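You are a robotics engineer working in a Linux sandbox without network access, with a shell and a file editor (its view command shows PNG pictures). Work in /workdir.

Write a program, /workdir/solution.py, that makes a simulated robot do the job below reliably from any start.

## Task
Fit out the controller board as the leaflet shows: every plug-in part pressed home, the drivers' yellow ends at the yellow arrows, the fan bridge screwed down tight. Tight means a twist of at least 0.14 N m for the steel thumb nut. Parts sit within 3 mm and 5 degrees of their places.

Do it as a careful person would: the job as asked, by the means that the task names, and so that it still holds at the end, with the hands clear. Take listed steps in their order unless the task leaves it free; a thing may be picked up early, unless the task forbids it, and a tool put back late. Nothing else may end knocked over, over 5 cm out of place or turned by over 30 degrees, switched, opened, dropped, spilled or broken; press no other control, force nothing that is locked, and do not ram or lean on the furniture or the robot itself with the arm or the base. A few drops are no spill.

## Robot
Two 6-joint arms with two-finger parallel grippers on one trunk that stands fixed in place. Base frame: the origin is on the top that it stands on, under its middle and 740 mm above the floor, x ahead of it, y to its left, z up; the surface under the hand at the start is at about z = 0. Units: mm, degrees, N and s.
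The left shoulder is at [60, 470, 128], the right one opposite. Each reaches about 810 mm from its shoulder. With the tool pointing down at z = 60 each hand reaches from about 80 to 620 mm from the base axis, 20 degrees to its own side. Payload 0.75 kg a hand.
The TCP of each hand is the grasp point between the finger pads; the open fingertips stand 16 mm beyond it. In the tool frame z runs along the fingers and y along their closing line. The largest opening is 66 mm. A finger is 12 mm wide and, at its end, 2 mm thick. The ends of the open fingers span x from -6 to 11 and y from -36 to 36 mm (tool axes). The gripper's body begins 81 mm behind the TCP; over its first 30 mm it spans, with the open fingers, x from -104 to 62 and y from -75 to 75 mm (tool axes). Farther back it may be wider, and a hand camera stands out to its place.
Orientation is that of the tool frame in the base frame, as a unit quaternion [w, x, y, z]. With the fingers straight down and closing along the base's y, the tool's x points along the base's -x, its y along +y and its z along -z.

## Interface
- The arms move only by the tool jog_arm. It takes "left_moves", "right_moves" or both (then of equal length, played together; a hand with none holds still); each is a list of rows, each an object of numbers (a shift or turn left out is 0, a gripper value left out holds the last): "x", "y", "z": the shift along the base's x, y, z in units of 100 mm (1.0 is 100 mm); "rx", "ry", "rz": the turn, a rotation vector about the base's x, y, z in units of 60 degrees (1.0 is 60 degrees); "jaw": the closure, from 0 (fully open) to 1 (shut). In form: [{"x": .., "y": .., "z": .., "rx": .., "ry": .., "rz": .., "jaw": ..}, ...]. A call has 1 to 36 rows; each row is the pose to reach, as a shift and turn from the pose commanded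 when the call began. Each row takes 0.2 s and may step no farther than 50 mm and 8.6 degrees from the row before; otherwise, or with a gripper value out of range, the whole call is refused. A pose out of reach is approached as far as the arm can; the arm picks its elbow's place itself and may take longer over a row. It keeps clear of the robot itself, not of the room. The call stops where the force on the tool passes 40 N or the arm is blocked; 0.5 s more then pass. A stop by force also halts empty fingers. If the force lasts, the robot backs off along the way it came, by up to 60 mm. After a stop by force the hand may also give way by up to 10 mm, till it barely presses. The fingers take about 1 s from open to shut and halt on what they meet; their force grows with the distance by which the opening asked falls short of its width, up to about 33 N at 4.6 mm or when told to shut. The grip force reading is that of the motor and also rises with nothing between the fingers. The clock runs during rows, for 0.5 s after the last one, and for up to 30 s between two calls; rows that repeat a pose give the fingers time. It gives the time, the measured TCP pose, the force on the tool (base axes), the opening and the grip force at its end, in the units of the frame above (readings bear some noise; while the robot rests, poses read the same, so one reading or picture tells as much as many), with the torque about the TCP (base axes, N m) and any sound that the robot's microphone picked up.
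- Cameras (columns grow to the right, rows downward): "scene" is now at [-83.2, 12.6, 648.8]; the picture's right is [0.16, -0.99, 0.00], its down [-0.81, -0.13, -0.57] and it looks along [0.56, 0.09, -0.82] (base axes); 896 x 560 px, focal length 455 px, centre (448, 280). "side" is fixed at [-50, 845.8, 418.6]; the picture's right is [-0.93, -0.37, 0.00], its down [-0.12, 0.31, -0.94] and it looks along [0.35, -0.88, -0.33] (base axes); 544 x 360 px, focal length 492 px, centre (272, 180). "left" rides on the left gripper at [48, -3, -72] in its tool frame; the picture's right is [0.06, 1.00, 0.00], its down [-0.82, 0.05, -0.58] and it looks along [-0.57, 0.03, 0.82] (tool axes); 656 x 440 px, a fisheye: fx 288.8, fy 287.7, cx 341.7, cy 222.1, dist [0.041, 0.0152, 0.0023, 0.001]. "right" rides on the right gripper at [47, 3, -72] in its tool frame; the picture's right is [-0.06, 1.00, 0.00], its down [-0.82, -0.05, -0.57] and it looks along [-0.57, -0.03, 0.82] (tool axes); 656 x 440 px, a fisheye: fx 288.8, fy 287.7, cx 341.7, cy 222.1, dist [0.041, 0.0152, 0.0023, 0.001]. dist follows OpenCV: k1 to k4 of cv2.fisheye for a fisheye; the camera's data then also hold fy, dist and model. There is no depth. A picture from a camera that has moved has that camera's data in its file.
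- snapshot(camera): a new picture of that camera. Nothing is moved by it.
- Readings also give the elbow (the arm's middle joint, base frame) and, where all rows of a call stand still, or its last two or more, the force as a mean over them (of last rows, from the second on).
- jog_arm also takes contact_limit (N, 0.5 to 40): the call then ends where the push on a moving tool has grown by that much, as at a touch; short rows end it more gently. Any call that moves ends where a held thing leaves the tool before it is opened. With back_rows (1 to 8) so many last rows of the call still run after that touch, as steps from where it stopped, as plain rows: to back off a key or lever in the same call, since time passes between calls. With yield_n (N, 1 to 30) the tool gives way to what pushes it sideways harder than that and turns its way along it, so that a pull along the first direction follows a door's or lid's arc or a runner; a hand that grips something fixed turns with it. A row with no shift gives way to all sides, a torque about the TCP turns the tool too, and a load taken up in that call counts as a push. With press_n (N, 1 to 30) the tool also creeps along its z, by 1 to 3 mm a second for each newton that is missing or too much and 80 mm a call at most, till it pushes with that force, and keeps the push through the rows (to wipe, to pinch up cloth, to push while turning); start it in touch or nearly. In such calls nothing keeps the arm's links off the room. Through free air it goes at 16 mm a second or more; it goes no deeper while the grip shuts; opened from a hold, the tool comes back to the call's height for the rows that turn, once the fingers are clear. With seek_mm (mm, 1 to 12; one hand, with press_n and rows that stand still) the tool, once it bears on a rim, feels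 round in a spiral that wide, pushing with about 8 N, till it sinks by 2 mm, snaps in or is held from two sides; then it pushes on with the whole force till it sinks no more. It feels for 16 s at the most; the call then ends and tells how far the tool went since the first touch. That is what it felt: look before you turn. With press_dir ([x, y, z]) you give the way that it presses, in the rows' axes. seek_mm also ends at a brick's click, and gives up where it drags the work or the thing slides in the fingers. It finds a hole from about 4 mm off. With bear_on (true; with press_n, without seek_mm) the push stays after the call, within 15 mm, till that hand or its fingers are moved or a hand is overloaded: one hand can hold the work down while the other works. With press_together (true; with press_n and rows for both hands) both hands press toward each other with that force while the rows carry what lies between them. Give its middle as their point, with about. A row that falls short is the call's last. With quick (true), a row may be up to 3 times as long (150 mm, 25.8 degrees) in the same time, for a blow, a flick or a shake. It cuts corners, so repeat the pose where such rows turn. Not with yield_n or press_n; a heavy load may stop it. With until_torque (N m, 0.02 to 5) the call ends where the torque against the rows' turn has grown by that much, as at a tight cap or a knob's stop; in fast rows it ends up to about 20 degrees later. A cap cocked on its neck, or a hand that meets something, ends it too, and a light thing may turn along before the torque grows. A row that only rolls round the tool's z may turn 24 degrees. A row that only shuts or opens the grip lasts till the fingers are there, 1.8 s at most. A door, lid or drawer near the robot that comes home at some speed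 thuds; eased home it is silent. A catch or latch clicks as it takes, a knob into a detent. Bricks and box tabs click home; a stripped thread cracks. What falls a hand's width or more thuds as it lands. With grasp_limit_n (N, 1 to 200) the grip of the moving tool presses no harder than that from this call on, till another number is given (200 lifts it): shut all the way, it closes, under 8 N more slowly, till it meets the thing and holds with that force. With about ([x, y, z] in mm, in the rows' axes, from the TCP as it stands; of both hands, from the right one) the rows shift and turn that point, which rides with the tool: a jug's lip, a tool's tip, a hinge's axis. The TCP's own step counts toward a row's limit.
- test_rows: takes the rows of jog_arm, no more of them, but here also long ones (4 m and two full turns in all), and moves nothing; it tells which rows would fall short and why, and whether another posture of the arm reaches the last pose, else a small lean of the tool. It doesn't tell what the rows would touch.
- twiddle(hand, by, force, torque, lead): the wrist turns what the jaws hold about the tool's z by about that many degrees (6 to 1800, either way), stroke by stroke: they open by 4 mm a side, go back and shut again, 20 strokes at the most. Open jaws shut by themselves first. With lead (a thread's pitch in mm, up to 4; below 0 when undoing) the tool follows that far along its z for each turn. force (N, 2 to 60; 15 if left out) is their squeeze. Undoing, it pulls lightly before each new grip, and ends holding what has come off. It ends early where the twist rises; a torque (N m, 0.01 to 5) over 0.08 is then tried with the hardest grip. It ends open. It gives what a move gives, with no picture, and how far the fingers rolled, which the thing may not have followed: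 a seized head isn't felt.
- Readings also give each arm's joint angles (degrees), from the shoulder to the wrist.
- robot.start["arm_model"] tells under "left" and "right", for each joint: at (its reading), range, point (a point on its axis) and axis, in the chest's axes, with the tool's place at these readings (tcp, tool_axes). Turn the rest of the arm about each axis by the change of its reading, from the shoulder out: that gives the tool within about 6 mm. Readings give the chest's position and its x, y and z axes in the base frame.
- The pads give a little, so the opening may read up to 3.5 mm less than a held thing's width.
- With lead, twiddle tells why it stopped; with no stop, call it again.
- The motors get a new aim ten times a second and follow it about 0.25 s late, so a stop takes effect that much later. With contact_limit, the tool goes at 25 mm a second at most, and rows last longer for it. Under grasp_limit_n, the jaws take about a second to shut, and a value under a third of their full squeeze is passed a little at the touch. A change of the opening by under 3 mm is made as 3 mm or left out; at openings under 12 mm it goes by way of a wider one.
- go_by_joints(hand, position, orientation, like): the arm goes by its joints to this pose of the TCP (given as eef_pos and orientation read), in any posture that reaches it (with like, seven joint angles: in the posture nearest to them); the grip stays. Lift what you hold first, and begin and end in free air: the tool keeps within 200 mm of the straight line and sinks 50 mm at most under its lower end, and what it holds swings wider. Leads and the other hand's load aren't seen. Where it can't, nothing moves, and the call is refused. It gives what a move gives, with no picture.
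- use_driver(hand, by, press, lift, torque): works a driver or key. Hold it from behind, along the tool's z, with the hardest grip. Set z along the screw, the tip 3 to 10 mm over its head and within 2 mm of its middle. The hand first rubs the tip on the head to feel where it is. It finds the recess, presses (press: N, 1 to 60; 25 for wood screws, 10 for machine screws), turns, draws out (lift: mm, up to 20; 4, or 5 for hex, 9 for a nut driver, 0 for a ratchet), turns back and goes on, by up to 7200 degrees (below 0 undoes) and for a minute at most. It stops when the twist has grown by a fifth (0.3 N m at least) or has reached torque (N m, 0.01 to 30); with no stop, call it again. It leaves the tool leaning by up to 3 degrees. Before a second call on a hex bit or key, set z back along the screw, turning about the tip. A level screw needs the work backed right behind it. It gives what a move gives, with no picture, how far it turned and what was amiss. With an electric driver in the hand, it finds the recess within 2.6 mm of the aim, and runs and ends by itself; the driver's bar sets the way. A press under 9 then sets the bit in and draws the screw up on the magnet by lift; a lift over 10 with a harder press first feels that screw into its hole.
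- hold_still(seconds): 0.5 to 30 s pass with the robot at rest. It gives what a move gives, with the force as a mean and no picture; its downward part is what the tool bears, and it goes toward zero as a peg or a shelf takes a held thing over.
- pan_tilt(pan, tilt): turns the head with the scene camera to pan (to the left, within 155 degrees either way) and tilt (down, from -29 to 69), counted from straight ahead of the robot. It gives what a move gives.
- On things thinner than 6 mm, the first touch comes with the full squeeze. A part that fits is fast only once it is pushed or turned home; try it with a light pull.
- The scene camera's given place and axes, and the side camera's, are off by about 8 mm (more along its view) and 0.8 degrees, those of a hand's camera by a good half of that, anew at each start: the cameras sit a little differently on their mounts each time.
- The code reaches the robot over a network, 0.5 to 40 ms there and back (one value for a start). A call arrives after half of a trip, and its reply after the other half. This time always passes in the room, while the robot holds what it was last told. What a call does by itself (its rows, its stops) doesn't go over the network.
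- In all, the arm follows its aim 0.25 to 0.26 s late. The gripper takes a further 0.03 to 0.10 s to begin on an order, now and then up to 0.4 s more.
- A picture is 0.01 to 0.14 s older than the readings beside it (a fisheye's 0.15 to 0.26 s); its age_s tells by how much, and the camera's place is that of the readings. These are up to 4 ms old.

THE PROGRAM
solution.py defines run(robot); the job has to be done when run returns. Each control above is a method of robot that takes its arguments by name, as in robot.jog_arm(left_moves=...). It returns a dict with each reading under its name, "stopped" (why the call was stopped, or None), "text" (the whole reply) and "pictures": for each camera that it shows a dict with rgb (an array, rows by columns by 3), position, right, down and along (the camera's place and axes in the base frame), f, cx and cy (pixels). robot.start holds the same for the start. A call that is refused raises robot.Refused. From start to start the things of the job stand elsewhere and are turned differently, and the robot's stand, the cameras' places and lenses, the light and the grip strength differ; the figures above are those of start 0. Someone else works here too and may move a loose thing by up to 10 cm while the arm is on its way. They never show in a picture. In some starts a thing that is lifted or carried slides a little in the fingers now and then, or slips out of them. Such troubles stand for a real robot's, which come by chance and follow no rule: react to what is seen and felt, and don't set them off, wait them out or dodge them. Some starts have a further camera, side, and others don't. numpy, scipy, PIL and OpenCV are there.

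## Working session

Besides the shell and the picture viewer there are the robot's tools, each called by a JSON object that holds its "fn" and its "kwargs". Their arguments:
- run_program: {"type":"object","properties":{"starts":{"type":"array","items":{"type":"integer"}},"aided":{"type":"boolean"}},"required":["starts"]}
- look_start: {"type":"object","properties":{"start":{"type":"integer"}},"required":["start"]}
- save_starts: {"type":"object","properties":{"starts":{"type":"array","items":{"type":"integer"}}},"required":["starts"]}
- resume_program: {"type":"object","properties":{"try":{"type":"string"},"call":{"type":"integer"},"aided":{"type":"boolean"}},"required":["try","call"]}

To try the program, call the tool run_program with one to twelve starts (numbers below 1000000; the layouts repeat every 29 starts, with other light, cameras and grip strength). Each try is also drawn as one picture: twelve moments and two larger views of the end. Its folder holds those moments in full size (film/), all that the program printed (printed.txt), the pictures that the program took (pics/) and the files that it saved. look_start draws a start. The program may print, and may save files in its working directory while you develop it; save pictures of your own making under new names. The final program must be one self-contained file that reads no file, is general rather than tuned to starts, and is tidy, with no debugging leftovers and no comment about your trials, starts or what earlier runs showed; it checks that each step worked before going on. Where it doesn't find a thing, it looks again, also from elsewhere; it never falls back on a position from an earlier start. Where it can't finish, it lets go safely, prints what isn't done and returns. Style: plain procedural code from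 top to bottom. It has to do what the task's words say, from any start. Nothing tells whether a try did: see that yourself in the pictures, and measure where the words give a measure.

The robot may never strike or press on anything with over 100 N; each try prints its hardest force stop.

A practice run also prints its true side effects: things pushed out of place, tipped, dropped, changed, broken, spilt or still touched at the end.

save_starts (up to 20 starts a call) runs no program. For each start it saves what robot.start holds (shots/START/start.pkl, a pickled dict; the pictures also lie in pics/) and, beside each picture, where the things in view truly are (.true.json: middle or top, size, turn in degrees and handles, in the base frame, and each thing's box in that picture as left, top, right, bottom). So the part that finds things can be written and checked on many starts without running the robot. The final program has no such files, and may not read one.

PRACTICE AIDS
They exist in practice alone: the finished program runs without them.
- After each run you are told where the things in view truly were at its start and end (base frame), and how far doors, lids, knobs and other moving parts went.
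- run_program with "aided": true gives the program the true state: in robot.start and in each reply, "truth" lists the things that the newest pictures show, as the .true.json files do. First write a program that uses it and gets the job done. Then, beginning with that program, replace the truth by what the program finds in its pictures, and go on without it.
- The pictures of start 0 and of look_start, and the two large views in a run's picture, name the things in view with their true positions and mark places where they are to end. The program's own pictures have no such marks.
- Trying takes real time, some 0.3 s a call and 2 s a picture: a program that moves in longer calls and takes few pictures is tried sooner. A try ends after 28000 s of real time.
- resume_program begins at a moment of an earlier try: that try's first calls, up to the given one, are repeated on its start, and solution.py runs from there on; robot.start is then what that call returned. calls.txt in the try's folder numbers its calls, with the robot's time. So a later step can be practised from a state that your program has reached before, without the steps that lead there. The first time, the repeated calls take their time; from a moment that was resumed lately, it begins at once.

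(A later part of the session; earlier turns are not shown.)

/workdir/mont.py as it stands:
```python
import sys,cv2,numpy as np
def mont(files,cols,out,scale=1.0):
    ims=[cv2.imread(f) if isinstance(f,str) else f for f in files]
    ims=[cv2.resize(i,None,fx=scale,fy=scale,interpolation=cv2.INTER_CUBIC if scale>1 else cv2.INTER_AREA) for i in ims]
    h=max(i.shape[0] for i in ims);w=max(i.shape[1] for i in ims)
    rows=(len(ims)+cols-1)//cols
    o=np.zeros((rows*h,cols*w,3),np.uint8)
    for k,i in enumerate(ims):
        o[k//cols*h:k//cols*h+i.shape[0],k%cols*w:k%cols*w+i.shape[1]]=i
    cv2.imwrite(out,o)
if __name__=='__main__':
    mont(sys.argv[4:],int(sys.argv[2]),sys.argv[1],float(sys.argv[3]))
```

```bash
cd /workdir && wc -l src/*.py dev.py xp.py solution.py && cat dev.py xp.py && ls runs | tail -5
```

```text
  235 src/a_geometry.py
  131 src/b_models.py
  144 src/c_arm.py
   77 src/d_grid.py
   84 src/e_edges.py
  222 src/f_search.py
   95 src/g_look.py
  109 src/h_move.py
  141 src/i_room.py
   96 src/j_travel.py
   47 src/k_survey.py
   93 dev.py
   35 xp.py
   29 solution.py
 1538 total
import os,sys,glob,pickle,time
os.environ['OPENBLAS_NUM_THREADS']='1'
for _f in sorted(glob.glob('/workdir/src/*.py')): exec(compile(open(_f).read(),_f,'exec'))
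from mont import mont
np.set_printoptions(precision=2,suppress=True,linewidth=200)
def bgr(a): return np.ascontiguousarray(np.clip(a,0,255).astype(np.uint8)[...,::-1])
def ortho(v,x0,x1,y0,y1,z,s,T=np.eye(4),img=None):
    A,B=np.meshgrid(x0+(np.arange(int((x1-x0)*s))+.5)/s,y1-(np.arange(int((y1-y0)*s))+.5)/s)
    uv=pixels_of(v,carry(T,np.stack([A,B,np.full_like(A,z)],-1))).astype(np.float32)
    return cv2.remap(v.image if img is None else img,uv,None,cv2.INTER_CUBIC)
def old_views(name):
    L=pickle.load(open(f'/workdir/data/{name}.pkl','rb')); V=[]
    for kind,h,r,cmd in L:
        if kind=='snap':
            p=r['pictures'][h]; R=r['readings']
            T=pose(Rotation.from_matrix(np.array([p['right'],p['down'],p['along']]).T).as_matrix(),p['position'])
            v=Record(image=p['rgb'].astype(np.float32),lens=Record(focal=np.array([p['f'],p.get('fy',p['f'])]),centre=np.array([p['cx'],p['cy']]),dist=p.get('dist')),pose=T.copy(),read=T,hand=h,aim=p.get('aim'),truth=r.get('truth'),cmd=cmd[h] if h in cmd else None)
            if h in('left','right'):
                w,x,y,z=R[h+'_orientation']; v.tool=pose(Rotation.from_quat([x,y,z,w]).as_matrix(),R[h+'_eef_pos']); v.q=np.array(R[h+'_joint angles'])[[0,1,3,4,5,6]]; v.gap=R[h+'_finger_gap']
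            V.append(v)
    return L[0][2],V
def prep(v,fingers=()):
    v.image=v.image.astype(np.float32); m=mat_mask(v.image)>0; v.image=v.image*(PAINT_COLOURS[0]/np.median(v.image[m],0)).astype(np.float32); v.smooth=blur(v.image,0.6); v.sharp=blur(v.image,0.5)
    h,w=v.image.shape[:2]; yy,xx=np.mgrid[:h,:w]
    val=(np.hypot(xx-v.lens.centre[0],yy-v.lens.centre[1])<322)&(xx>3)&(yy>3)&(xx<w-4)&(yy<h-4)
    v.fingers=list(fingers); v.grain=0.35
    if not fingers:
        f=cv2.morphologyEx((blur(v.image,1).max(2)<75).astype(np.uint8),cv2.MORPH_OPEN,np.ones((9,9)))
        n,lab=cv2.connectedComponents(f); keep=np.unique(lab[380:]); f=np.isin(lab,keep[keep>0]).astype(np.uint8); f[:135]=0
        val&=cv2.dilate(f,np.ones((15,15)))==0
    v.valid=val.astype(np.float32); return v
def overlay(v,things,others=(),centre=None,half=60,scale=4,gain=1.3,draw=True):
    if centre is None: c=np.array([328,220]); box=(0,0,656,440)
    else:
        c=pixels_of(v,np.array(centre,float)); box=(int(c[0]-half),int(c[1]-half),2*half,2*half)
    M=np.array([[scale,0,-scale*box[0]+(scale-1)/2],[0,scale,-scale*box[1]+(scale-1)/2]],float)
    im=bgr(cv2.warpAffine(v.image*gain,M,(int(box[2]*scale),int(box[3]*scale)),flags=cv2.INTER_CUBIC))
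    for t in things if draw else []:
        e=visible_edges(v,t,[o for o in [*things,*others] if o is not t]); E=t.shape.edges
        d=E.tangents[e.index]*E.lengths[e.index,None]*0.3
        A=pixels_of(v,carry(t.pose,e.points-d))@M[:,:2].T+M[:,2]; B=pixels_of(v,carry(t.pose,e.points+d))@M[:,:2].T+M[:,2]
        for a,b in zip(A,B): cv2.line(im,tuple((a*16).astype(int)),tuple((b*16).astype(int)),(255,0,255),1,cv2.LINE_AA,4)
    return im
def fit_dims(build,P,insts,spacing=3,sched=(4,3,2,2,1.5,1.5,1.2),fixed=(),cam=True,sig=2.0,pose_sig=None,quiet=False):
    "insts: Records with pose, views, others; fits dims P, poses, and (cam) each view's pose against its grid information"
    names=[k for k in P if k not in fixed]; P=dict(P); P0=dict(P)
    for reach in sched:
        sh=make_shape(build(Record(**P)),spacing); D=[]
        for k in names:
            Q=dict(P);Q[k]+=0.05; pl=planes_of([s for s in build(Record(**Q)) if s.role!='hull']).planes.astype(float)
            E=sh.edges; a=pl[E.solids[:,None],E.faces]; b=sh.seen.planes[E.solids[:,None],E.faces].astype(float)
            g=lambda p:p[...,3]-np.einsum('nfk,nk->nf',p[...,:3],E.points)
            A=np.concatenate([b[...,:3],E.tangents[:,None]],1)
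            D.append(np.linalg.solve(A,np.c_[(g(a)-g(b))/0.05,np.zeros(len(A))][...,None])[...,0])
        D=np.array(D).reshape(len(names),len(sh.edges.points),3); n=len(names); N=n+6*len(insts)
        H=np.zeros((N,N)); g=np.zeros(N); st=[]; back=[]
        H[:n,:n]+=np.eye(n)/sig**2; g[:n]+=np.array([P0[k]-P[k] for k in names])/sig**2
        for i,t in enumerate(insts):
            t.shape=sh; sl=slice(n+6*i,n+6*i+6)
            if not hasattr(t,'pose0'): t.pose0=t.pose.copy()
            ps=np.array(getattr(t,'sig',pose_sig if pose_sig is not None else [10,10,10,.3,.3,.3]),float)
            H[sl,sl]+=np.diag(1/ps**2); g[sl]+=step_between(t.pose,t.pose0)/ps**2
            for v in t.views:
                e=visible_edges(v,t,t.others)
                if len(e.index)<5: continue
                m,w,J=edge_terms(v,t.pose,e,reach); w=w*tapered(m,reach*1.1)/0.5**2
                A=np.zeros((len(m),N)); A[:,sl]=J; A[:,:n]=np.einsum('pnk,nk->np',D[:,e.index]@t.pose[:3,:3].T,J[:,:3])
                H+=A.T@(A*w[:,None]); g+=A.T@(w*m); st.append(np.c_[m,w])
                if cam:
                    if not hasattr(v,'pose0'): v.pose0=v.pose.copy()
                    C=-np.c_[J[:,:3],J[:,3:]+np.cross(t.pose[:3,3]-v.pose[:3,3],J[:,:3])]
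                    Hc=C.T@(C*w[:,None])+v.H; gc=C.T@(w*m)+v.H@step_between(v.pose,v.pose0); B=A.T@(C*w[:,None])
                    H-=B@np.linalg.solve(Hc,B.T); g-=B@np.linalg.solve(Hc,gc); back.append((v,Hc,gc,B))
        x=np.linalg.solve(H,g)
        for k,d in zip(names,x): P[k]+=d
        for i,t in enumerate(insts): t.pose=nudged(t.pose,x[n+6*i:n+6*i+6])
        for v,Hc,gc,B in back: v.pose=nudged(v.pose,np.linalg.solve(Hc,gc-B.T@x))
    st=np.concatenate(st); sd=np.sqrt(np.diag(inverse(H)))
    if not quiet:
        print('n',len(st),'rms %.2f'%np.sqrt(np.average(st[:,0]**2,weights=st[:,1])),'within.7: %.2f'%np.mean((np.abs(st[:,0])<.7)&(st[:,1]>0.1)))
        print(', '.join('%s=%.2f'%(k,P[k])+('(%.1f)'%s if s>0.08 else '') for k,s in zip(names,sd)))
    sh=make_shape(build(Record(**P)),spacing)
    for t in insts: t.shape=sh
    return P

KIND={'stepper driver':'driver','grey relay':'relay','steel thumb nut':'nut','green terminal plug':'green plug','orange terminal plug':'orange plug','black terminal plug':'black plug','red fuse':'red fuse','blue fuse':'blue fuse','memory stick':'memory stick'}
import signal,json
def watchdog(seconds):
    def stop(*a): raise SystemExit('watchdog')
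    signal.signal(signal.SIGALRM,stop); signal.alarm(seconds)
watchdog(900)
def load_pic(f):
    p=json.load(open(f[:-3]+'json')); p['rgb']=cv2.imread(f)[...,::-1].copy(); return p
"experiment helpers"
from dev import *
class Tap:
    "logs calls; keeps truth"
    def __init__(s,robot): s.r=robot; s.start=robot.start; s.Refused=robot.Refused; s.truth=robot.start.get('truth'); s.log=[]; s.n=0
    def __getattr__(s,k):
        def f(**a):
            r=getattr(s.r,k)(**a); s.n+=1
            if r.get('truth'): s.truth=r['truth']
            s.log.append((k,a,r)); return r
        return f
def new_job(robot):
    robot=Tap(robot)
    job=Record(robot=robot,arms={h:make_arm(robot.start,h) for h in('left','right')},grid=None,board=None,things=[],reply=robot.start)
    return job
def line(job,arm,T,step=15,jaw=None,**k): return drive(job,arm,line_path(arm,arm.joints,T,step),jaw,**k)
def err(arm,T):
    C=tool_at(arm); return np.r_[carry(C,TIP)-carry(T,TIP),np.degrees(step_between(T,C)[3:])]
def down(yaw,p,pitch=0): return pose(turn_about(Z,yaw)@turn_about(Y,-pitch)@np.diag([-1.,1,-1]),p)
def say(job,arm,tag):
    r=job.reply;h=arm.hand
    print(tag,'t',r['t'],'tip',carry(tool_at(arm),TIP),'F',r[h+'_contact_force'],'gap',r[h+'_finger_gap'],'g',r[h+'_gripper_force'],'cmd-read',(arm.command-read_tool(r,h))[:3,3],'stop',r['stopped'])
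def truth(job,name): return [o for o in job.robot.truth if o['name']==name]
def thing(kind,P): return Record(kind=kind,shape=SHAPES[kind],pose=P)
def jaw_for(gap): return 1-gap/66
def show(name,ims,cols=3,scale=1.0): mont(ims,cols,'/workdir/v/'+name+'.png',scale)
def txt(r): return [l for l in r['text'].split('\n') if not (':' in l and l.split(':')[0] in r) and 'allow a turn' not in l]
def held_prior(tool,lin=(2,.3,2),rot=(.02,.15,.02)):
    B=np.kron(np.eye(2),tool[:3,:3]); return B@np.diag(np.r_[lin,rot]**-2.)@B.T
def pp(P): return '%s %s'%(P[:3,3],np.degrees(turn_vector(P)))

def slim(v): return Record(**{k:x for k,x in vars(v).items() if k not in('image','smooth','sharp','valid','fingers')})
def fat(v):
    w=make_view(v.picture,v.pose); vars(w).update(vars(v)); w.fingers=fingers_at(v.tool,v.gap); return w
START=os.getcwd().split('start')[-1]
015_start2
015_start7
016_start17
016_start2
016_start7
```

```bash
cd /workdir && cat src/a_geometry.py src/b_models.py src/c_arm.py
```

```text
import functools
import itertools
from types import SimpleNamespace as Record

import cv2
import numpy as np
from scipy.ndimage import gaussian_filter
from scipy.spatial.transform import Rotation

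cv2.setNumThreads(1)
norm = np.linalg.norm
inverse = np.linalg.inv
X, Y, Z = np.eye(3)


# ---------------------------------------------------------------- poses

def pose(turn=np.eye(3), place=(0, 0, 0)):
    matrix = np.eye(4)
    matrix[:3, :3] = turn
    matrix[:3, 3] = place
    return matrix


def shift(x, y, z):
    return pose(place=(x, y, z))


def turn_by(vector):
    return cv2.Rodrigues(np.asarray(vector, float))[0]


def turn_about(axis, degrees):
    return turn_by(np.radians(degrees) * np.asarray(axis, float))


def turn_vector(turn):
    return Rotation.from_matrix(turn[:3, :3]).as_rotvec()


def angle_between(a, b):
    """The angle in degrees between the turns of two poses."""
    return np.degrees(np.arccos(np.clip((np.sum(a[:3, :3] * b[:3, :3]) - 1) / 2, -1, 1)))


def distance(a, b):
    return norm(a[:3, 3] - b[:3, 3])


def unit(vector):
    vector = np.asarray(vector, float)
    return vector / (norm(vector, axis=-1, keepdims=True) + 1e-12)


def frame(z, x):
    """The turn whose z axis lies along z and whose x axis lies nearest to x."""
    z = unit(z)
    x = unit(x - z * (np.asarray(x) @ z))
    return np.array([x, np.cross(z, x), z]).T


def carry(matrix, points):
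    return np.asarray(points, float) @ matrix[:3, :3].T + matrix[:3, 3]


def nudged(matrix, step):
    """A pose shifted by step[:3] and turned in place by the rotation vector step[3:]."""
    return pose(turn_by(step[3:]) @ matrix[:3, :3], matrix[:3, 3] + step[:3])


def step_between(a, b):
    return np.r_[b[:3, 3] - a[:3, 3], turn_vector(b[:3, :3] @ a[:3, :3].T)]


# ---------------------------------------------------------------- shapes made of convex solids

def loft(lower, upper, paint, role="solid"):
    """A convex solid between two polygons. A "mark" is only seen, a "hull" is only touched."""
    return Record(lower=np.array(lower, float), upper=np.array(upper, float), paint=paint, role=role)


def box(xs, ys, zs, paint, role="solid"):
    corners = [(xs[0], ys[0]), (xs[1], ys[0]), (xs[1], ys[1]), (xs[0], ys[1])]
    return prism(corners, zs, paint, role)


def block(x, y, length, width, zs, paint, role="solid"):
    return box((x - length / 2, x + length / 2), (y - width / 2, y + width / 2), zs, paint, role)


def prism(corners, zs, paint, role="solid"):
    return loft([(*c, zs[0]) for c in corners], [(*c, zs[1]) for c in corners], paint, role)


def cylinder(x, y, radius, zs, paint, role="solid", sides=12):
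    angles = np.arange(sides) * 2 * np.pi / sides
    radius *= 1 + (np.pi / sides) ** 2 / 3
    return prism(np.c_[x + radius * np.cos(angles), y + radius * np.sin(angles)], zs, paint, role)


def solid_faces(solid):
    """The faces (as corner lists) and the edges (ends, the two faces, whether rounded) of a solid."""
    low, up, count = solid.lower, solid.upper, len(solid.lower)
    faces, edges = [low, up], []
    for i in range(count):
        k = (i + 1) % count
        faces.append(np.array([low[i], low[k], up[k], up[i]]))
        edges += [(low[i], low[k], 0, 2 + i, False), (up[i], up[k], 1, 2 + i, False),
                  (low[k], up[k], 2 + i, 2 + k, count > 6)]
    return faces, edges


def planes_of(solids):
    """The bounding planes of solids, padded to one row of equal length for each solid."""
    rows = []
    for solid in solids:
        middle = (solid.lower.mean(0) + solid.upper.mean(0)) / 2
        row = []
        for face in solid_faces(solid)[0]:
            normal = unit(np.cross(face - face[0], np.roll(face, -1, 0) - face[0]).sum(0))
            normal *= np.sign(normal @ (face.mean(0) - middle))
            row.append(np.r_[normal, normal @ face.mean(0)])
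        rows.append(row)
    longest = max(map(len, rows))
    corners = [np.r_[s.lower, s.upper] for s in solids]
    middles = np.array([(c.min(0) + c.max(0)) / 2 for c in corners])
    return Record(planes=np.array([row + row[-1:] * (longest - len(row)) for row in rows], np.float32),
                  middles=middles, radii=np.array([norm(c - m, axis=1).max() for c, m in zip(corners, middles)]))


def face_samples(face, spacing):
    """Points spread evenly over a face, and the area that each stands for."""
    if len(face) == 4:
        u, v = (max(1, round(norm(face[k] - face[0]) / spacing)) for k in (1, 3))
        a, b = np.meshgrid((np.arange(u) + 0.5) / u, (np.arange(v) + 0.5) / v)
        a, b = a.reshape(-1, 1), b.reshape(-1, 1)
        points = (1 - b) * ((1 - a) * face[0] + a * face[1]) + b * ((1 - a) * face[3] + a * face[2])
    else:
        middle = face.mean(0)
        rings = max(1, round(norm(face[0] - middle) / spacing))
        points = np.concatenate([middle + np.sqrt((k + 0.5) / rings) * (face - middle) for k in range(rings)])
    area = norm(np.cross(face - face[0], np.roll(face, -1, 0) - face[0]).sum(0)) / 2
    return points, np.full(len(points), area / len(points))


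def clearance(bounds, points):
    """About how far each point lies outside the nearest solid; below zero inside."""
    planes = bounds.planes
    heights = np.asarray(points, np.float32) @ planes[:, :, :3].reshape(-1, 3).T - planes[:, :, 3].ravel()
    return heights.reshape(len(points), *planes.shape[:2]).max(2).min(1)


def make_shape(solids, spacing):
    """Gathers solids into a shape, with samples of its edges about spacing apart."""
    seen = [s for s in solids if s.role != "hull"]
    firm = [s for s in solids if s.role != "mark"]
    shape = Record(solids=seen, firm=firm, seen=planes_of(seen), bulk=planes_of(firm),
                   paints=np.array([PAINT_NAMES.index(s.paint) for s in seen]),
                   corners=np.concatenate([np.r_[s.lower, s.upper] for s in firm]))
    shape.middle = (shape.corners.min(0) + shape.corners.max(0)) / 2
    shape.radius = norm(shape.corners - shape.middle, axis=1).max() + 0.5
    rows = []
    for index, solid in enumerate(seen):
        for a, b, face_a, face_b, rounded in solid_faces(solid)[1]:
            length = norm(b - a)
            if length > 0.4:
                count = max(1, round(length / spacing))
                for k in range(count):
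                    rows.append([*(a + (b - a) * (k + 0.5) / count), *unit(b - a), length / count,
                                 index, face_a, face_b, rounded])
    rows = np.array(rows)
    rows = rows[clearance(shape.seen, rows[:, :3]) > -0.02]
    shape.edges = Record(points=rows[:, :3], tangents=rows[:, 3:6], lengths=rows[:, 6], solids=rows[:, 7].astype(int),
                         faces=rows[:, 8:10].astype(int), rounded=rows[:, 10] > 0)
    shape.boldness = np.where(shape.paints == PAINT_NAMES.index("gold"), 0.2, 1.0)[shape.edges.solids]
    return shape


def cast(bounds, eye, rays):
    """Where unit rays from the eye first meet the solids: range, solid and face (inf, -1, 0 for a miss)."""
    offsets = (bounds.middles - eye).astype(np.float32)
    rays = rays.astype(np.float32)
    along = rays @ offsets.T
    ray, solid = np.nonzero(np.sum(offsets ** 2, 1) - along * np.abs(along) < bounds.radii ** 2)
    ranges, solids, faces = np.full(len(rays), np.inf), np.full(len(rays), -1), np.zeros(len(rays), int)
    slope = np.einsum("nfk,nk->nf", bounds.planes[solid, :, :3], rays[ray]) + 1e-9
    reach = (bounds.planes[:, :, 3] - bounds.planes[:, :, :3] @ eye).astype(np.float32)[solid] / slope
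    entries = np.where(slope < 0, reach, -np.inf)
    face = entries.argmax(1)
    entry = entries[np.arange(len(face)), face]
    hit = np.nonzero((entry > 0) & (entry < np.where(slope > 0, reach, np.inf).min(1)))[0]
    hit = hit[np.argsort(-entry[hit])]
    ranges[ray[hit]], solids[ray[hit]], faces[ray[hit]] = entry[hit], solid[hit], face[hit]
    return ranges, solids, faces


# ---------------------------------------------------------------- cameras

def project(lens, points):
    """Pixels of points given in a camera's frame."""
    radius = np.hypot(points[..., 0], points[..., 1]) + 1e-9
    if lens.dist is None:
        scale = 1 / np.maximum(points[..., 2], 1e-3)
    else:
        angle = np.arctan2(radius, points[..., 2])
        scale = angle * np.polyval([*lens.dist[::-1], 1], np.minimum(angle, 1.6) ** 2) / radius
    return points[..., :2] * scale[..., None] * lens.focal + lens.centre


def pixel_rays(lens, pixels):
    flat = (np.asarray(pixels, float) - lens.centre) / lens.focal
    radius = norm(flat, axis=-1, keepdims=True) + 1e-9
    angle = np.arctan(radius) if lens.dist is None else radius
    if lens.dist is not None:
        for _ in range(12):
            angle = radius / np.polyval([*lens.dist[::-1], 1], angle ** 2)
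    return np.concatenate([flat / radius * np.sin(angle), np.cos(angle)], -1)


def pixels_of(view, points):
    return project(view.lens, (points - view.pose[:3, 3]) @ view.pose[:3, :3])


def sample(image, pixels, outside=0):
    """The image at pixels of any array shape, by linear interpolation."""
    flat = np.asarray(pixels, np.float32).reshape(-1, 2)
    count = len(flat)
    padded = np.zeros((count // 512 + 1, 512, 2), np.float32)
    padded.reshape(-1, 2)[:count] = flat
    values = cv2.remap(image, padded, None, cv2.INTER_LINEAR, borderValue=(outside,) * 4)
    return values.reshape(-1, *image.shape[2:])[:count].reshape(*np.shape(pixels)[:-1], *image.shape[2:])


def blur(image, sigma):
    return cv2.GaussianBlur(image, (0, 0), sigma)


# ---------------------------------------------------------------- the things of the job

PAINTS = {
    "mat": (72, 110, 156), "holder": (205, 202, 192), "pcb": (35, 105, 52), "steel": (200, 200, 198),
    "brass": (150, 130, 40), "yellow": (225, 185, 40), "socket": (62, 60, 58), "hole": (18, 17, 16),
    "red socket": (150, 45, 42), "blue socket": (55, 90, 165), "green socket": (50, 130, 55),
    "orange socket": (200, 100, 45), "teal": (50, 105, 110), "finger": (36, 34, 32), "black": (50, 48, 45),
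    "navy": (35, 65, 135), "groove": (12, 20, 45), "purple": (85, 40, 115), "gold": (170, 135, 55), "copper": (130, 80, 45),
    "red": (205, 38, 32), "blue": (48, 115, 190), "green": (65, 165, 75), "orange": (220, 108, 45),
    "grey": (150, 148, 143), "cream": (225, 218, 200), "tray": (165, 28, 25), "paper": (230, 222, 205)}
PAINT_NAMES = list(PAINTS)
PAINT_COLOURS = np.array(list(PAINTS.values()), float)
SHINY = np.array([name in ("steel", "brass", "gold", "copper") for name in PAINTS])

PCB_TOP, SOCKET_TOP, POST_TOP, STUD_TOP = 12.0, 22.0, 47.7, 66.5
DRIVER_SOCKETS = [(36, 48), (36, 16), (36, -16), (36, -48)]
POSTS = [(36, 80), (36, -80)]
SOCKETS = {"red fuse": (-6, 70), "blue fuse": (-6, 26), "relay": (-6, -22), "memory stick": (-6, -70),
           "green plug": (-44, 55), "orange plug": (-44, 0), "black plug": (-44, -55)}
STICK_POCKET = (-22, -26, 16)
PLUG_WIDTHS = {"green plug": 20, "orange plug": 15, "black plug": 10}


def socket_solids(x, y, length, width, heights, paint, slots):
    """A block with slots (offset in y, length, width) marked on its top."""
    top = heights[1]
    return [block(x, y, length, width, heights, paint)] + \
        [block(x, y + offset, along, across, (top - 0.5, top + 0.03), "hole", "mark") for offset, along, across in slots]


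def board_solids():
    heights = (PCB_TOP, SOCKET_TOP)
    solids = [block(0, 0, 130.5, 198.5, (0, 10.3), "steel"), block(0, 0, 123.7, 191.7, (10.3, PCB_TOP), "pcb"),
              block(0, 0, 175.2, 23.2, (0, 2.7), "steel")]
    solids += [cylinder(x, 0, 4.8, (2.7, 6), "steel") for x in (-77, 77)]
    for x, y in DRIVER_SOCKETS:
        solids += socket_solids(x, y, 23.8, 18.8, heights, "socket", [(6.35, 20, 2.3), (-6.35, 20, 2.3)])
        solids.append(prism([(15.8, y - 7.5), (23.1, y), (15.8, y + 7.5)], (PCB_TOP - 0.5, PCB_TOP + 0.03), "yellow", "mark"))
    for colour in ("red", "blue"):
        solids += socket_solids(*SOCKETS[colour + " fuse"], 10.8, 23.8, heights, colour + " socket", [(0, 2.2, 16)])
    solids += socket_solids(*SOCKETS["relay"], 17.8, 25.8, heights, "socket", [(6.5, 7.8, 2.3), (-6.5, 7.8, 2.3)])
    solids += socket_solids(*SOCKETS["memory stick"], 9.8, 17.8, heights, "socket", [(0, 6, 13.6)])
    for name, paint in zip(PLUG_WIDTHS, ("green socket", "orange socket", "socket")):
        width = PLUG_WIDTHS[name]
        solids += socket_solids(*SOCKETS[name], 11.8, width + 4.1, heights, paint, [(0, 7.9, width + 0.7)])
    for x, y in POSTS:
        solids += [cylinder(x, y, 4.8, (PCB_TOP, POST_TOP), "brass"), cylinder(x, y, 2.3, (POST_TOP, STUD_TOP), "steel")]
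    return solids + [cylinder(-44, y, 3.9, (PCB_TOP, 20.5), "black") for y in (85, -85)]


def driver_holder_solids():
    solids = [block(0, 0, 169.8, 100, (0, 5.6), "holder")]
    for y in (26, -26):
        for x in (0, 50):
            solids += socket_solids(x, y, 27.6, 22.6, (5.6, 11.9), "holder", [(6.35, 20, 2.3), (-6.35, 20, 2.3)])
        solids.append(cylinder(-55, y, 2, (5.6, 10), "holder"))
    return solids


def plug_holder_solids():
    heights = (5.6, 14)
    solids = [block(0, 0, 169.8, 100, (0, 5.6), "holder")]
    for y in (26, -26):
        solids += socket_solids(-62, y, 9.8, 24, heights, "holder", [(0, 2.2, 16)])
    solids += socket_solids(-22, 26, 15.4, 23, heights, "holder", [(6.5, 7.8, 2.3), (-6.5, 7.8, 2.3)])
    solids += socket_solids(*STICK_POCKET[:2], 13.6, 20.5, (5.6, STICK_POCKET[2]), "holder", [(0, 6, 13.6)])
    for x, y, width in ((22, 26, 20), (22, -26, 15), (64, 0, 10)):
        solids += socket_solids(x, y, 15.5, width + 8.2, heights, "holder", [(0, 7.9, width + 0.7)])
    return solids


def bridge_solids():
    solids = [block(0, 0, 44, 183.6, (0, 6), "teal"), block(0, 0, 39.2, 39.2, (6, 21), "black"),
              cylinder(0, 0, 8.3, (20.5, 21.03), "steel", "mark")]
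    solids += [cylinder(0, y, 2.9, (-0.03, 6.03), "hole", "mark") for y in (80, -80)]
    return solids + [cylinder(x, y, 2.6, (20.5, 21.03), "steel", "mark", 8) for x in (16, -16) for y in (16, -16)]


def finger_solids(side):
    """A finger in the tool's frame when the jaws are shut."""
    sections = [[(x, side * y, z) for x, y in ((x0, y0), (x1, y0), (x1, y1), (x0, y1))] for x0, x1, y0, y1, z in
                ((-1.7, 8.2, 0, 2, 16.3), (-19.3, 17.4, 5, 25.7, -32), (-26, 30, 6.5, 26, -42), (-26, 31, 8, 26, -81))]
    return [loft(near, far, "finger") for near, far in zip(sections, sections[1:])]


# A part's frame has its origin where it bears on its socket, and the board's axes once it is home.

def driver_solids():
    solids = [box((-5.2, 10.1), (-7.6, 7.6), (2.4, 4.05), "purple"), box((-10.2, -5.2), (-7.6, 7.6), (2.35, 4.95), "yellow"),
              box((-4.5, 9.4), (-6.35, 6.35), (4.05, 17), "navy")]
    solids += [block(2.45, y, 13.96, 1.6, (7, 17.03), "groove", "mark") for y in (np.arange(4) - 1.5) * 2.85]
    for y in (-6.35, 6.35):
        solids += [block(0, y, 20.15, 2.45, (0, 2.4), "black"), block(0, y, 18.6, 0.9, (-6.1, 0), "gold", "hull")]
        solids += [block(x, y, 0.8, 0.8, (-6.1, 0), "gold", "mark") for x in (np.arange(8) - 3.5) * 2.54]
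    return solids


def fuse_solids(paint):
    return [block(0, 0, 4.6, 18.8, (0, 12.2), paint)] + [block(0, y, 0.5, 5.4, (-6.8, 0), "steel") for y in (-4.65, 4.65)]


def relay_solids():
    return [block(0, 0, 14.9, 22.8, (0, 24.8), "grey")] + [block(0, y, 6.1, 1, (-7.9, 0), "copper") for y in (-6.5, 6.5)]


def stick_solids():
    return [block(0, 0, 8, 17, (0.5, 33.5), "cream"), block(0, 0, 4.5, 12, (-9.5, 0.5), "steel")]


def plug_solids(paint, width):
    solids = [block(0, 0, 11.7, width, (0, 13.9), paint), block(0, 0, 6.4, width - 0.75, (-8.1, 0), paint)]
    for y in np.arange(2.5 - width / 2, width / 2, 5):
        solids += [box((-5.88, -5.5), (y - 1.45, y + 1.45), (4.15, 7.45), "hole", "mark"),
                   cylinder(0, y, 1.6, (13.5, 13.93), "steel", "mark", 8)]
    return solids


def nut_solids():
    return [cylinder(0, 0, 9.65, (4, 13.1), "steel", sides=16), cylinder(0, 0, 7, (0, 4), "steel"),
            cylinder(0, 0, 2.9, (12.5, 13.13), "hole", "mark"), cylinder(0, 0, 2.7, (-0.03, 0.5), "hole", "mark")]


PART_SOLIDS = {"driver": driver_solids(), "red fuse": fuse_solids("red"), "blue fuse": fuse_solids("blue"),
               "relay": relay_solids(), "memory stick": stick_solids(), "nut": nut_solids(),
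               **{name: plug_solids(name.split()[0], width) for name, width in PLUG_WIDTHS.items()}}
SHAPES = {kind: make_shape(solids, 2.0) for kind, solids in PART_SOLIDS.items()}
SHAPES.update({"board": make_shape(board_solids(), 5.0), "driver holder": make_shape(driver_holder_solids(), 5.0),
               "plug holder": make_shape(plug_holder_solids(), 5.0), "bridge": make_shape(bridge_solids(), 4.0)})
FINGERS = {side: make_shape(finger_solids(side), 3.0) for side in (1, -1)}


# ---------------------------------------------------------------- the arms: geometry and calibration

JOINT_AXES = np.array([-Z, Y, Y, -X, Y, -X])
TOOL_TURN = np.array([-Z, Y, X]).T
FULL_GAP = 66.0
# How far off may be: six joint zeros and two sags (degrees), the arm's foot and its camera's mount (mm, radians).
ERROR_SPREAD = np.array([1.0, 0.7, 0.7, 3, 3, 3, 0.5, 0.5, 8, 8, 2, 0.004, 0.004, 0.002, 3, 3, 7, 0.008, 0.008, 0.008])
FRICTION = np.array([0.2, 1.0, 0.42, 0.4, 0.28, 0.3])
MODEL_NOISE = np.array([0.7, 0.7, 0.7, 0.003, 0.003, 0.003])


def read_tool(reply, hand):
    w, x, y, z = reply[hand + "_orientation"]
    return pose(Rotation.from_quat([x, y, z, w]).as_matrix(), reply[hand + "_eef_pos"])


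def read_camera(picture):
    axes = np.array([picture["right"], picture["down"], picture["along"]]).T
    return pose(Rotation.from_matrix(axes).as_matrix(), picture["position"])


def make_arm(start, hand):
    model = start["arm_model"][hand]
    chest = pose(np.array(start["chest axes"]).T, start["chest position"])
    shoulder, elbow, wrist, tcp = carry(chest, [model["point"][1], model["point"][3], model["point"][5], model["tcp"]])
    arm = Record(hand=hand, shoulder=shoulder, links=[0, norm(elbow - shoulder), norm(wrist - elbow), 0, 0, norm(tcp - wrist)],
                 errors=np.zeros(len(ERROR_SPREAD)), doubt=np.diag(ERROR_SPREAD ** 2), sightings=[], fix=None, held=None,
                 command=read_tool(start, hand), gap=start[hand + "_finger_gap"], jaw=0.0,
                 in_step=False, leads=np.c_[[0, -0.5, -0.4, 0, -0.1, 0], FRICTION],
                 lead_doubts=np.array([np.diag([0.5, 0.3]) ** 2 * friction for friction in FRICTION]))
    readings, ranges = np.delete(model["at"], 2), np.delete(model["range"], 2, 0)
    arm.joints = joints_for(arm, arm.command, readings)
    arm.zeros = arm.joints - readings
    arm.limits = ranges + arm.zeros[:, None]
    arm.home = np.array([15 * np.sign(shoulder[1]), -88, 85, 0, 93, 15 * np.sign(shoulder[1])])
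    arm.mount = inverse(arm.command) @ read_camera(start["pictures"][hand])
    arm.grip = inverse(arm.mount)
    return arm


def chain(arm, joints):
    """The tool's pose at these joint angles, with each joint's place and axis."""
    turn, point, points, axes = np.eye(3), arm.shoulder, [], []
    for axis, angle, link in zip(JOINT_AXES, joints, arm.links):
        points.append(point)
        axes.append(turn @ axis)
        turn = turn @ turn_about(axis, angle)
        point = point + link * turn[:, 0]
    return pose(turn @ TOOL_TURN, point), np.array(points), np.array(axes)


def joints_for(arm, tools, like):
    """The joint angles for tool poses, in the posture nearest to like; nan where it is too far."""
    _, upper, fore, _, _, hand = arm.links
    x, y, z = np.moveaxis(tools[..., :3, 3] - hand * tools[..., :3, 2] - arm.shoulder, -1, 0)
    bend = (x * x + y * y + z * z - upper ** 2 - fore ** 2) / (2 * upper * fore)
    waist, elbow = np.arctan2(y, x), np.arccos(np.where(np.abs(bend) <= 1, bend, np.nan))
    lift = -np.arctan2(z, np.hypot(x, y)) - np.arctan2(fore * np.sin(elbow), upper + fore * bend)
    across = np.stack([-np.sin(waist), np.cos(waist), 0 * waist], -1)
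    along = np.cos(lift + elbow)[..., None] * np.cross(across, Z) - np.sin(lift + elbow)[..., None] * Z
    rest = np.stack([along, across, np.cross(along, across)], -2) @ tools[..., :3, :3] @ TOOL_TURN.T
    joints = np.degrees(np.stack([-waist, lift, elbow, np.arctan2(-rest[..., 1, 0], -rest[..., 2, 0]),
                                  np.arccos(np.clip(rest[..., 0, 0], -1, 1)), np.arctan2(-rest[..., 0, 1], rest[..., 0, 2])], -1))
    flipped = wrapped(joints * [1, 1, 1, 1, -1, 1] + [0, 0, 0, 180, 0, 180])
    ways = [np.abs(posture - like)[..., 3:5].sum(-1, keepdims=True) for posture in (joints, flipped)]
    return np.where(ways[1] < ways[0], flipped, joints)


def wrapped(degrees):
    return (degrees + 180) % 360 - 180


def sags(joints):
    """How strongly gravity bends the shoulder and the elbow, roughly from 0 to 1."""
    upper, fore = np.cos(np.radians([joints[..., 1], joints[..., 1] + joints[..., 2]]))
    return np.stack([0.55 * upper + 0.45 * fore, fore], -1)


def joint_errors(arm, joints):
    return arm.errors[:6] + (arm.errors[6:8] * sags(joints)) @ np.eye(2, 6, 1)


def true_foot(arm):
    return shift(*arm.shoulder) @ nudged(np.eye(4), arm.errors[8:14]) @ shift(*-arm.shoulder)


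def true_mount(arm):
    return arm.mount @ nudged(np.eye(4), arm.errors[14:])


def model_camera(arm, joints):
    """Where the hand's camera truly is at these joint readings, and how each of the arm's errors nudges it."""
    tool, points, axes = chain(arm, joints + joint_errors(arm, joints))
    camera = true_foot(arm) @ tool @ true_mount(arm)
    by_joint = np.radians(np.c_[np.cross(axes, camera[:3, 3] - points), axes])
    by_foot = np.r_[np.eye(3, 6), np.c_[np.cross(np.eye(3), camera[:3, 3] - arm.shoulder), np.eye(3)]]
    return camera, np.r_[by_joint, by_joint[1:3] * sags(joints)[:, None], by_foot, np.kron(np.eye(2), camera[:3, :3].T)].T


def calibrate(arm, rounds):
    """Fits the arm's errors to the places at which its camera has found itself."""
    for _ in range(rounds):
        matrix, pull = np.diag(ERROR_SPREAD ** -2), -arm.errors * ERROR_SPREAD ** -2
        for sighting in arm.sightings:
            camera, moves = model_camera(arm, sighting.joints)
            miss = step_between(camera, sighting.pose)
            weighted = moves.T @ sighting.certainty / np.sqrt(1 + (miss @ sighting.certainty @ miss) / 30)
            matrix, pull = matrix + weighted @ moves, pull + weighted @ miss
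        arm.doubt = inverse(matrix)
        arm.errors = arm.errors + arm.doubt @ pull


def local_fix(arm, camera):
    """What the last picture showed the model to be off by, fading with the way from where it was taken."""
    if arm.fix is None:
        return np.zeros(6)
    return arm.fix.step * np.exp(-(distance(camera, arm.fix.camera) / 150) ** 2 - (angle_between(camera, arm.fix.camera) / 45) ** 2)


def tool_at(arm, joints=None):
    """The true pose of the tool at some joint readings, by default the present ones."""
    camera = model_camera(arm, arm.joints if joints is None else joints)[0]
    return nudged(camera, local_fix(arm, camera)) @ arm.grip


def joints_to(arm, tools, like):
    """The joint readings at which the tool truly has these poses."""
    cameras = tools @ inverse(arm.grip)
    if cameras.ndim == 2:
        cameras = nudged(cameras, -local_fix(arm, cameras))
    joints = joints_for(arm, inverse(true_foot(arm)) @ cameras @ inverse(true_mount(arm)), like)
    return joints - joint_errors(arm, joints)


def joint_room(arm, joints):
    """How many degrees are left to the nearest joint limit or to a straight elbow or wrist; below zero out of reach."""
    room = np.minimum(joints - arm.limits[:, 0] - [0, 0, 27, 0, 0, 0], arm.limits[:, 1] - joints).min(-1)
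    return np.nan_to_num(np.minimum(room, np.abs(joints[..., 4]) - 14), nan=-99)


def fingers_at(tool, gap):
    return [Record(kind="finger", shape=FINGERS[side], pose=tool @ shift(0, side * gap / 2, 0)) for side in (1, -1)]
```

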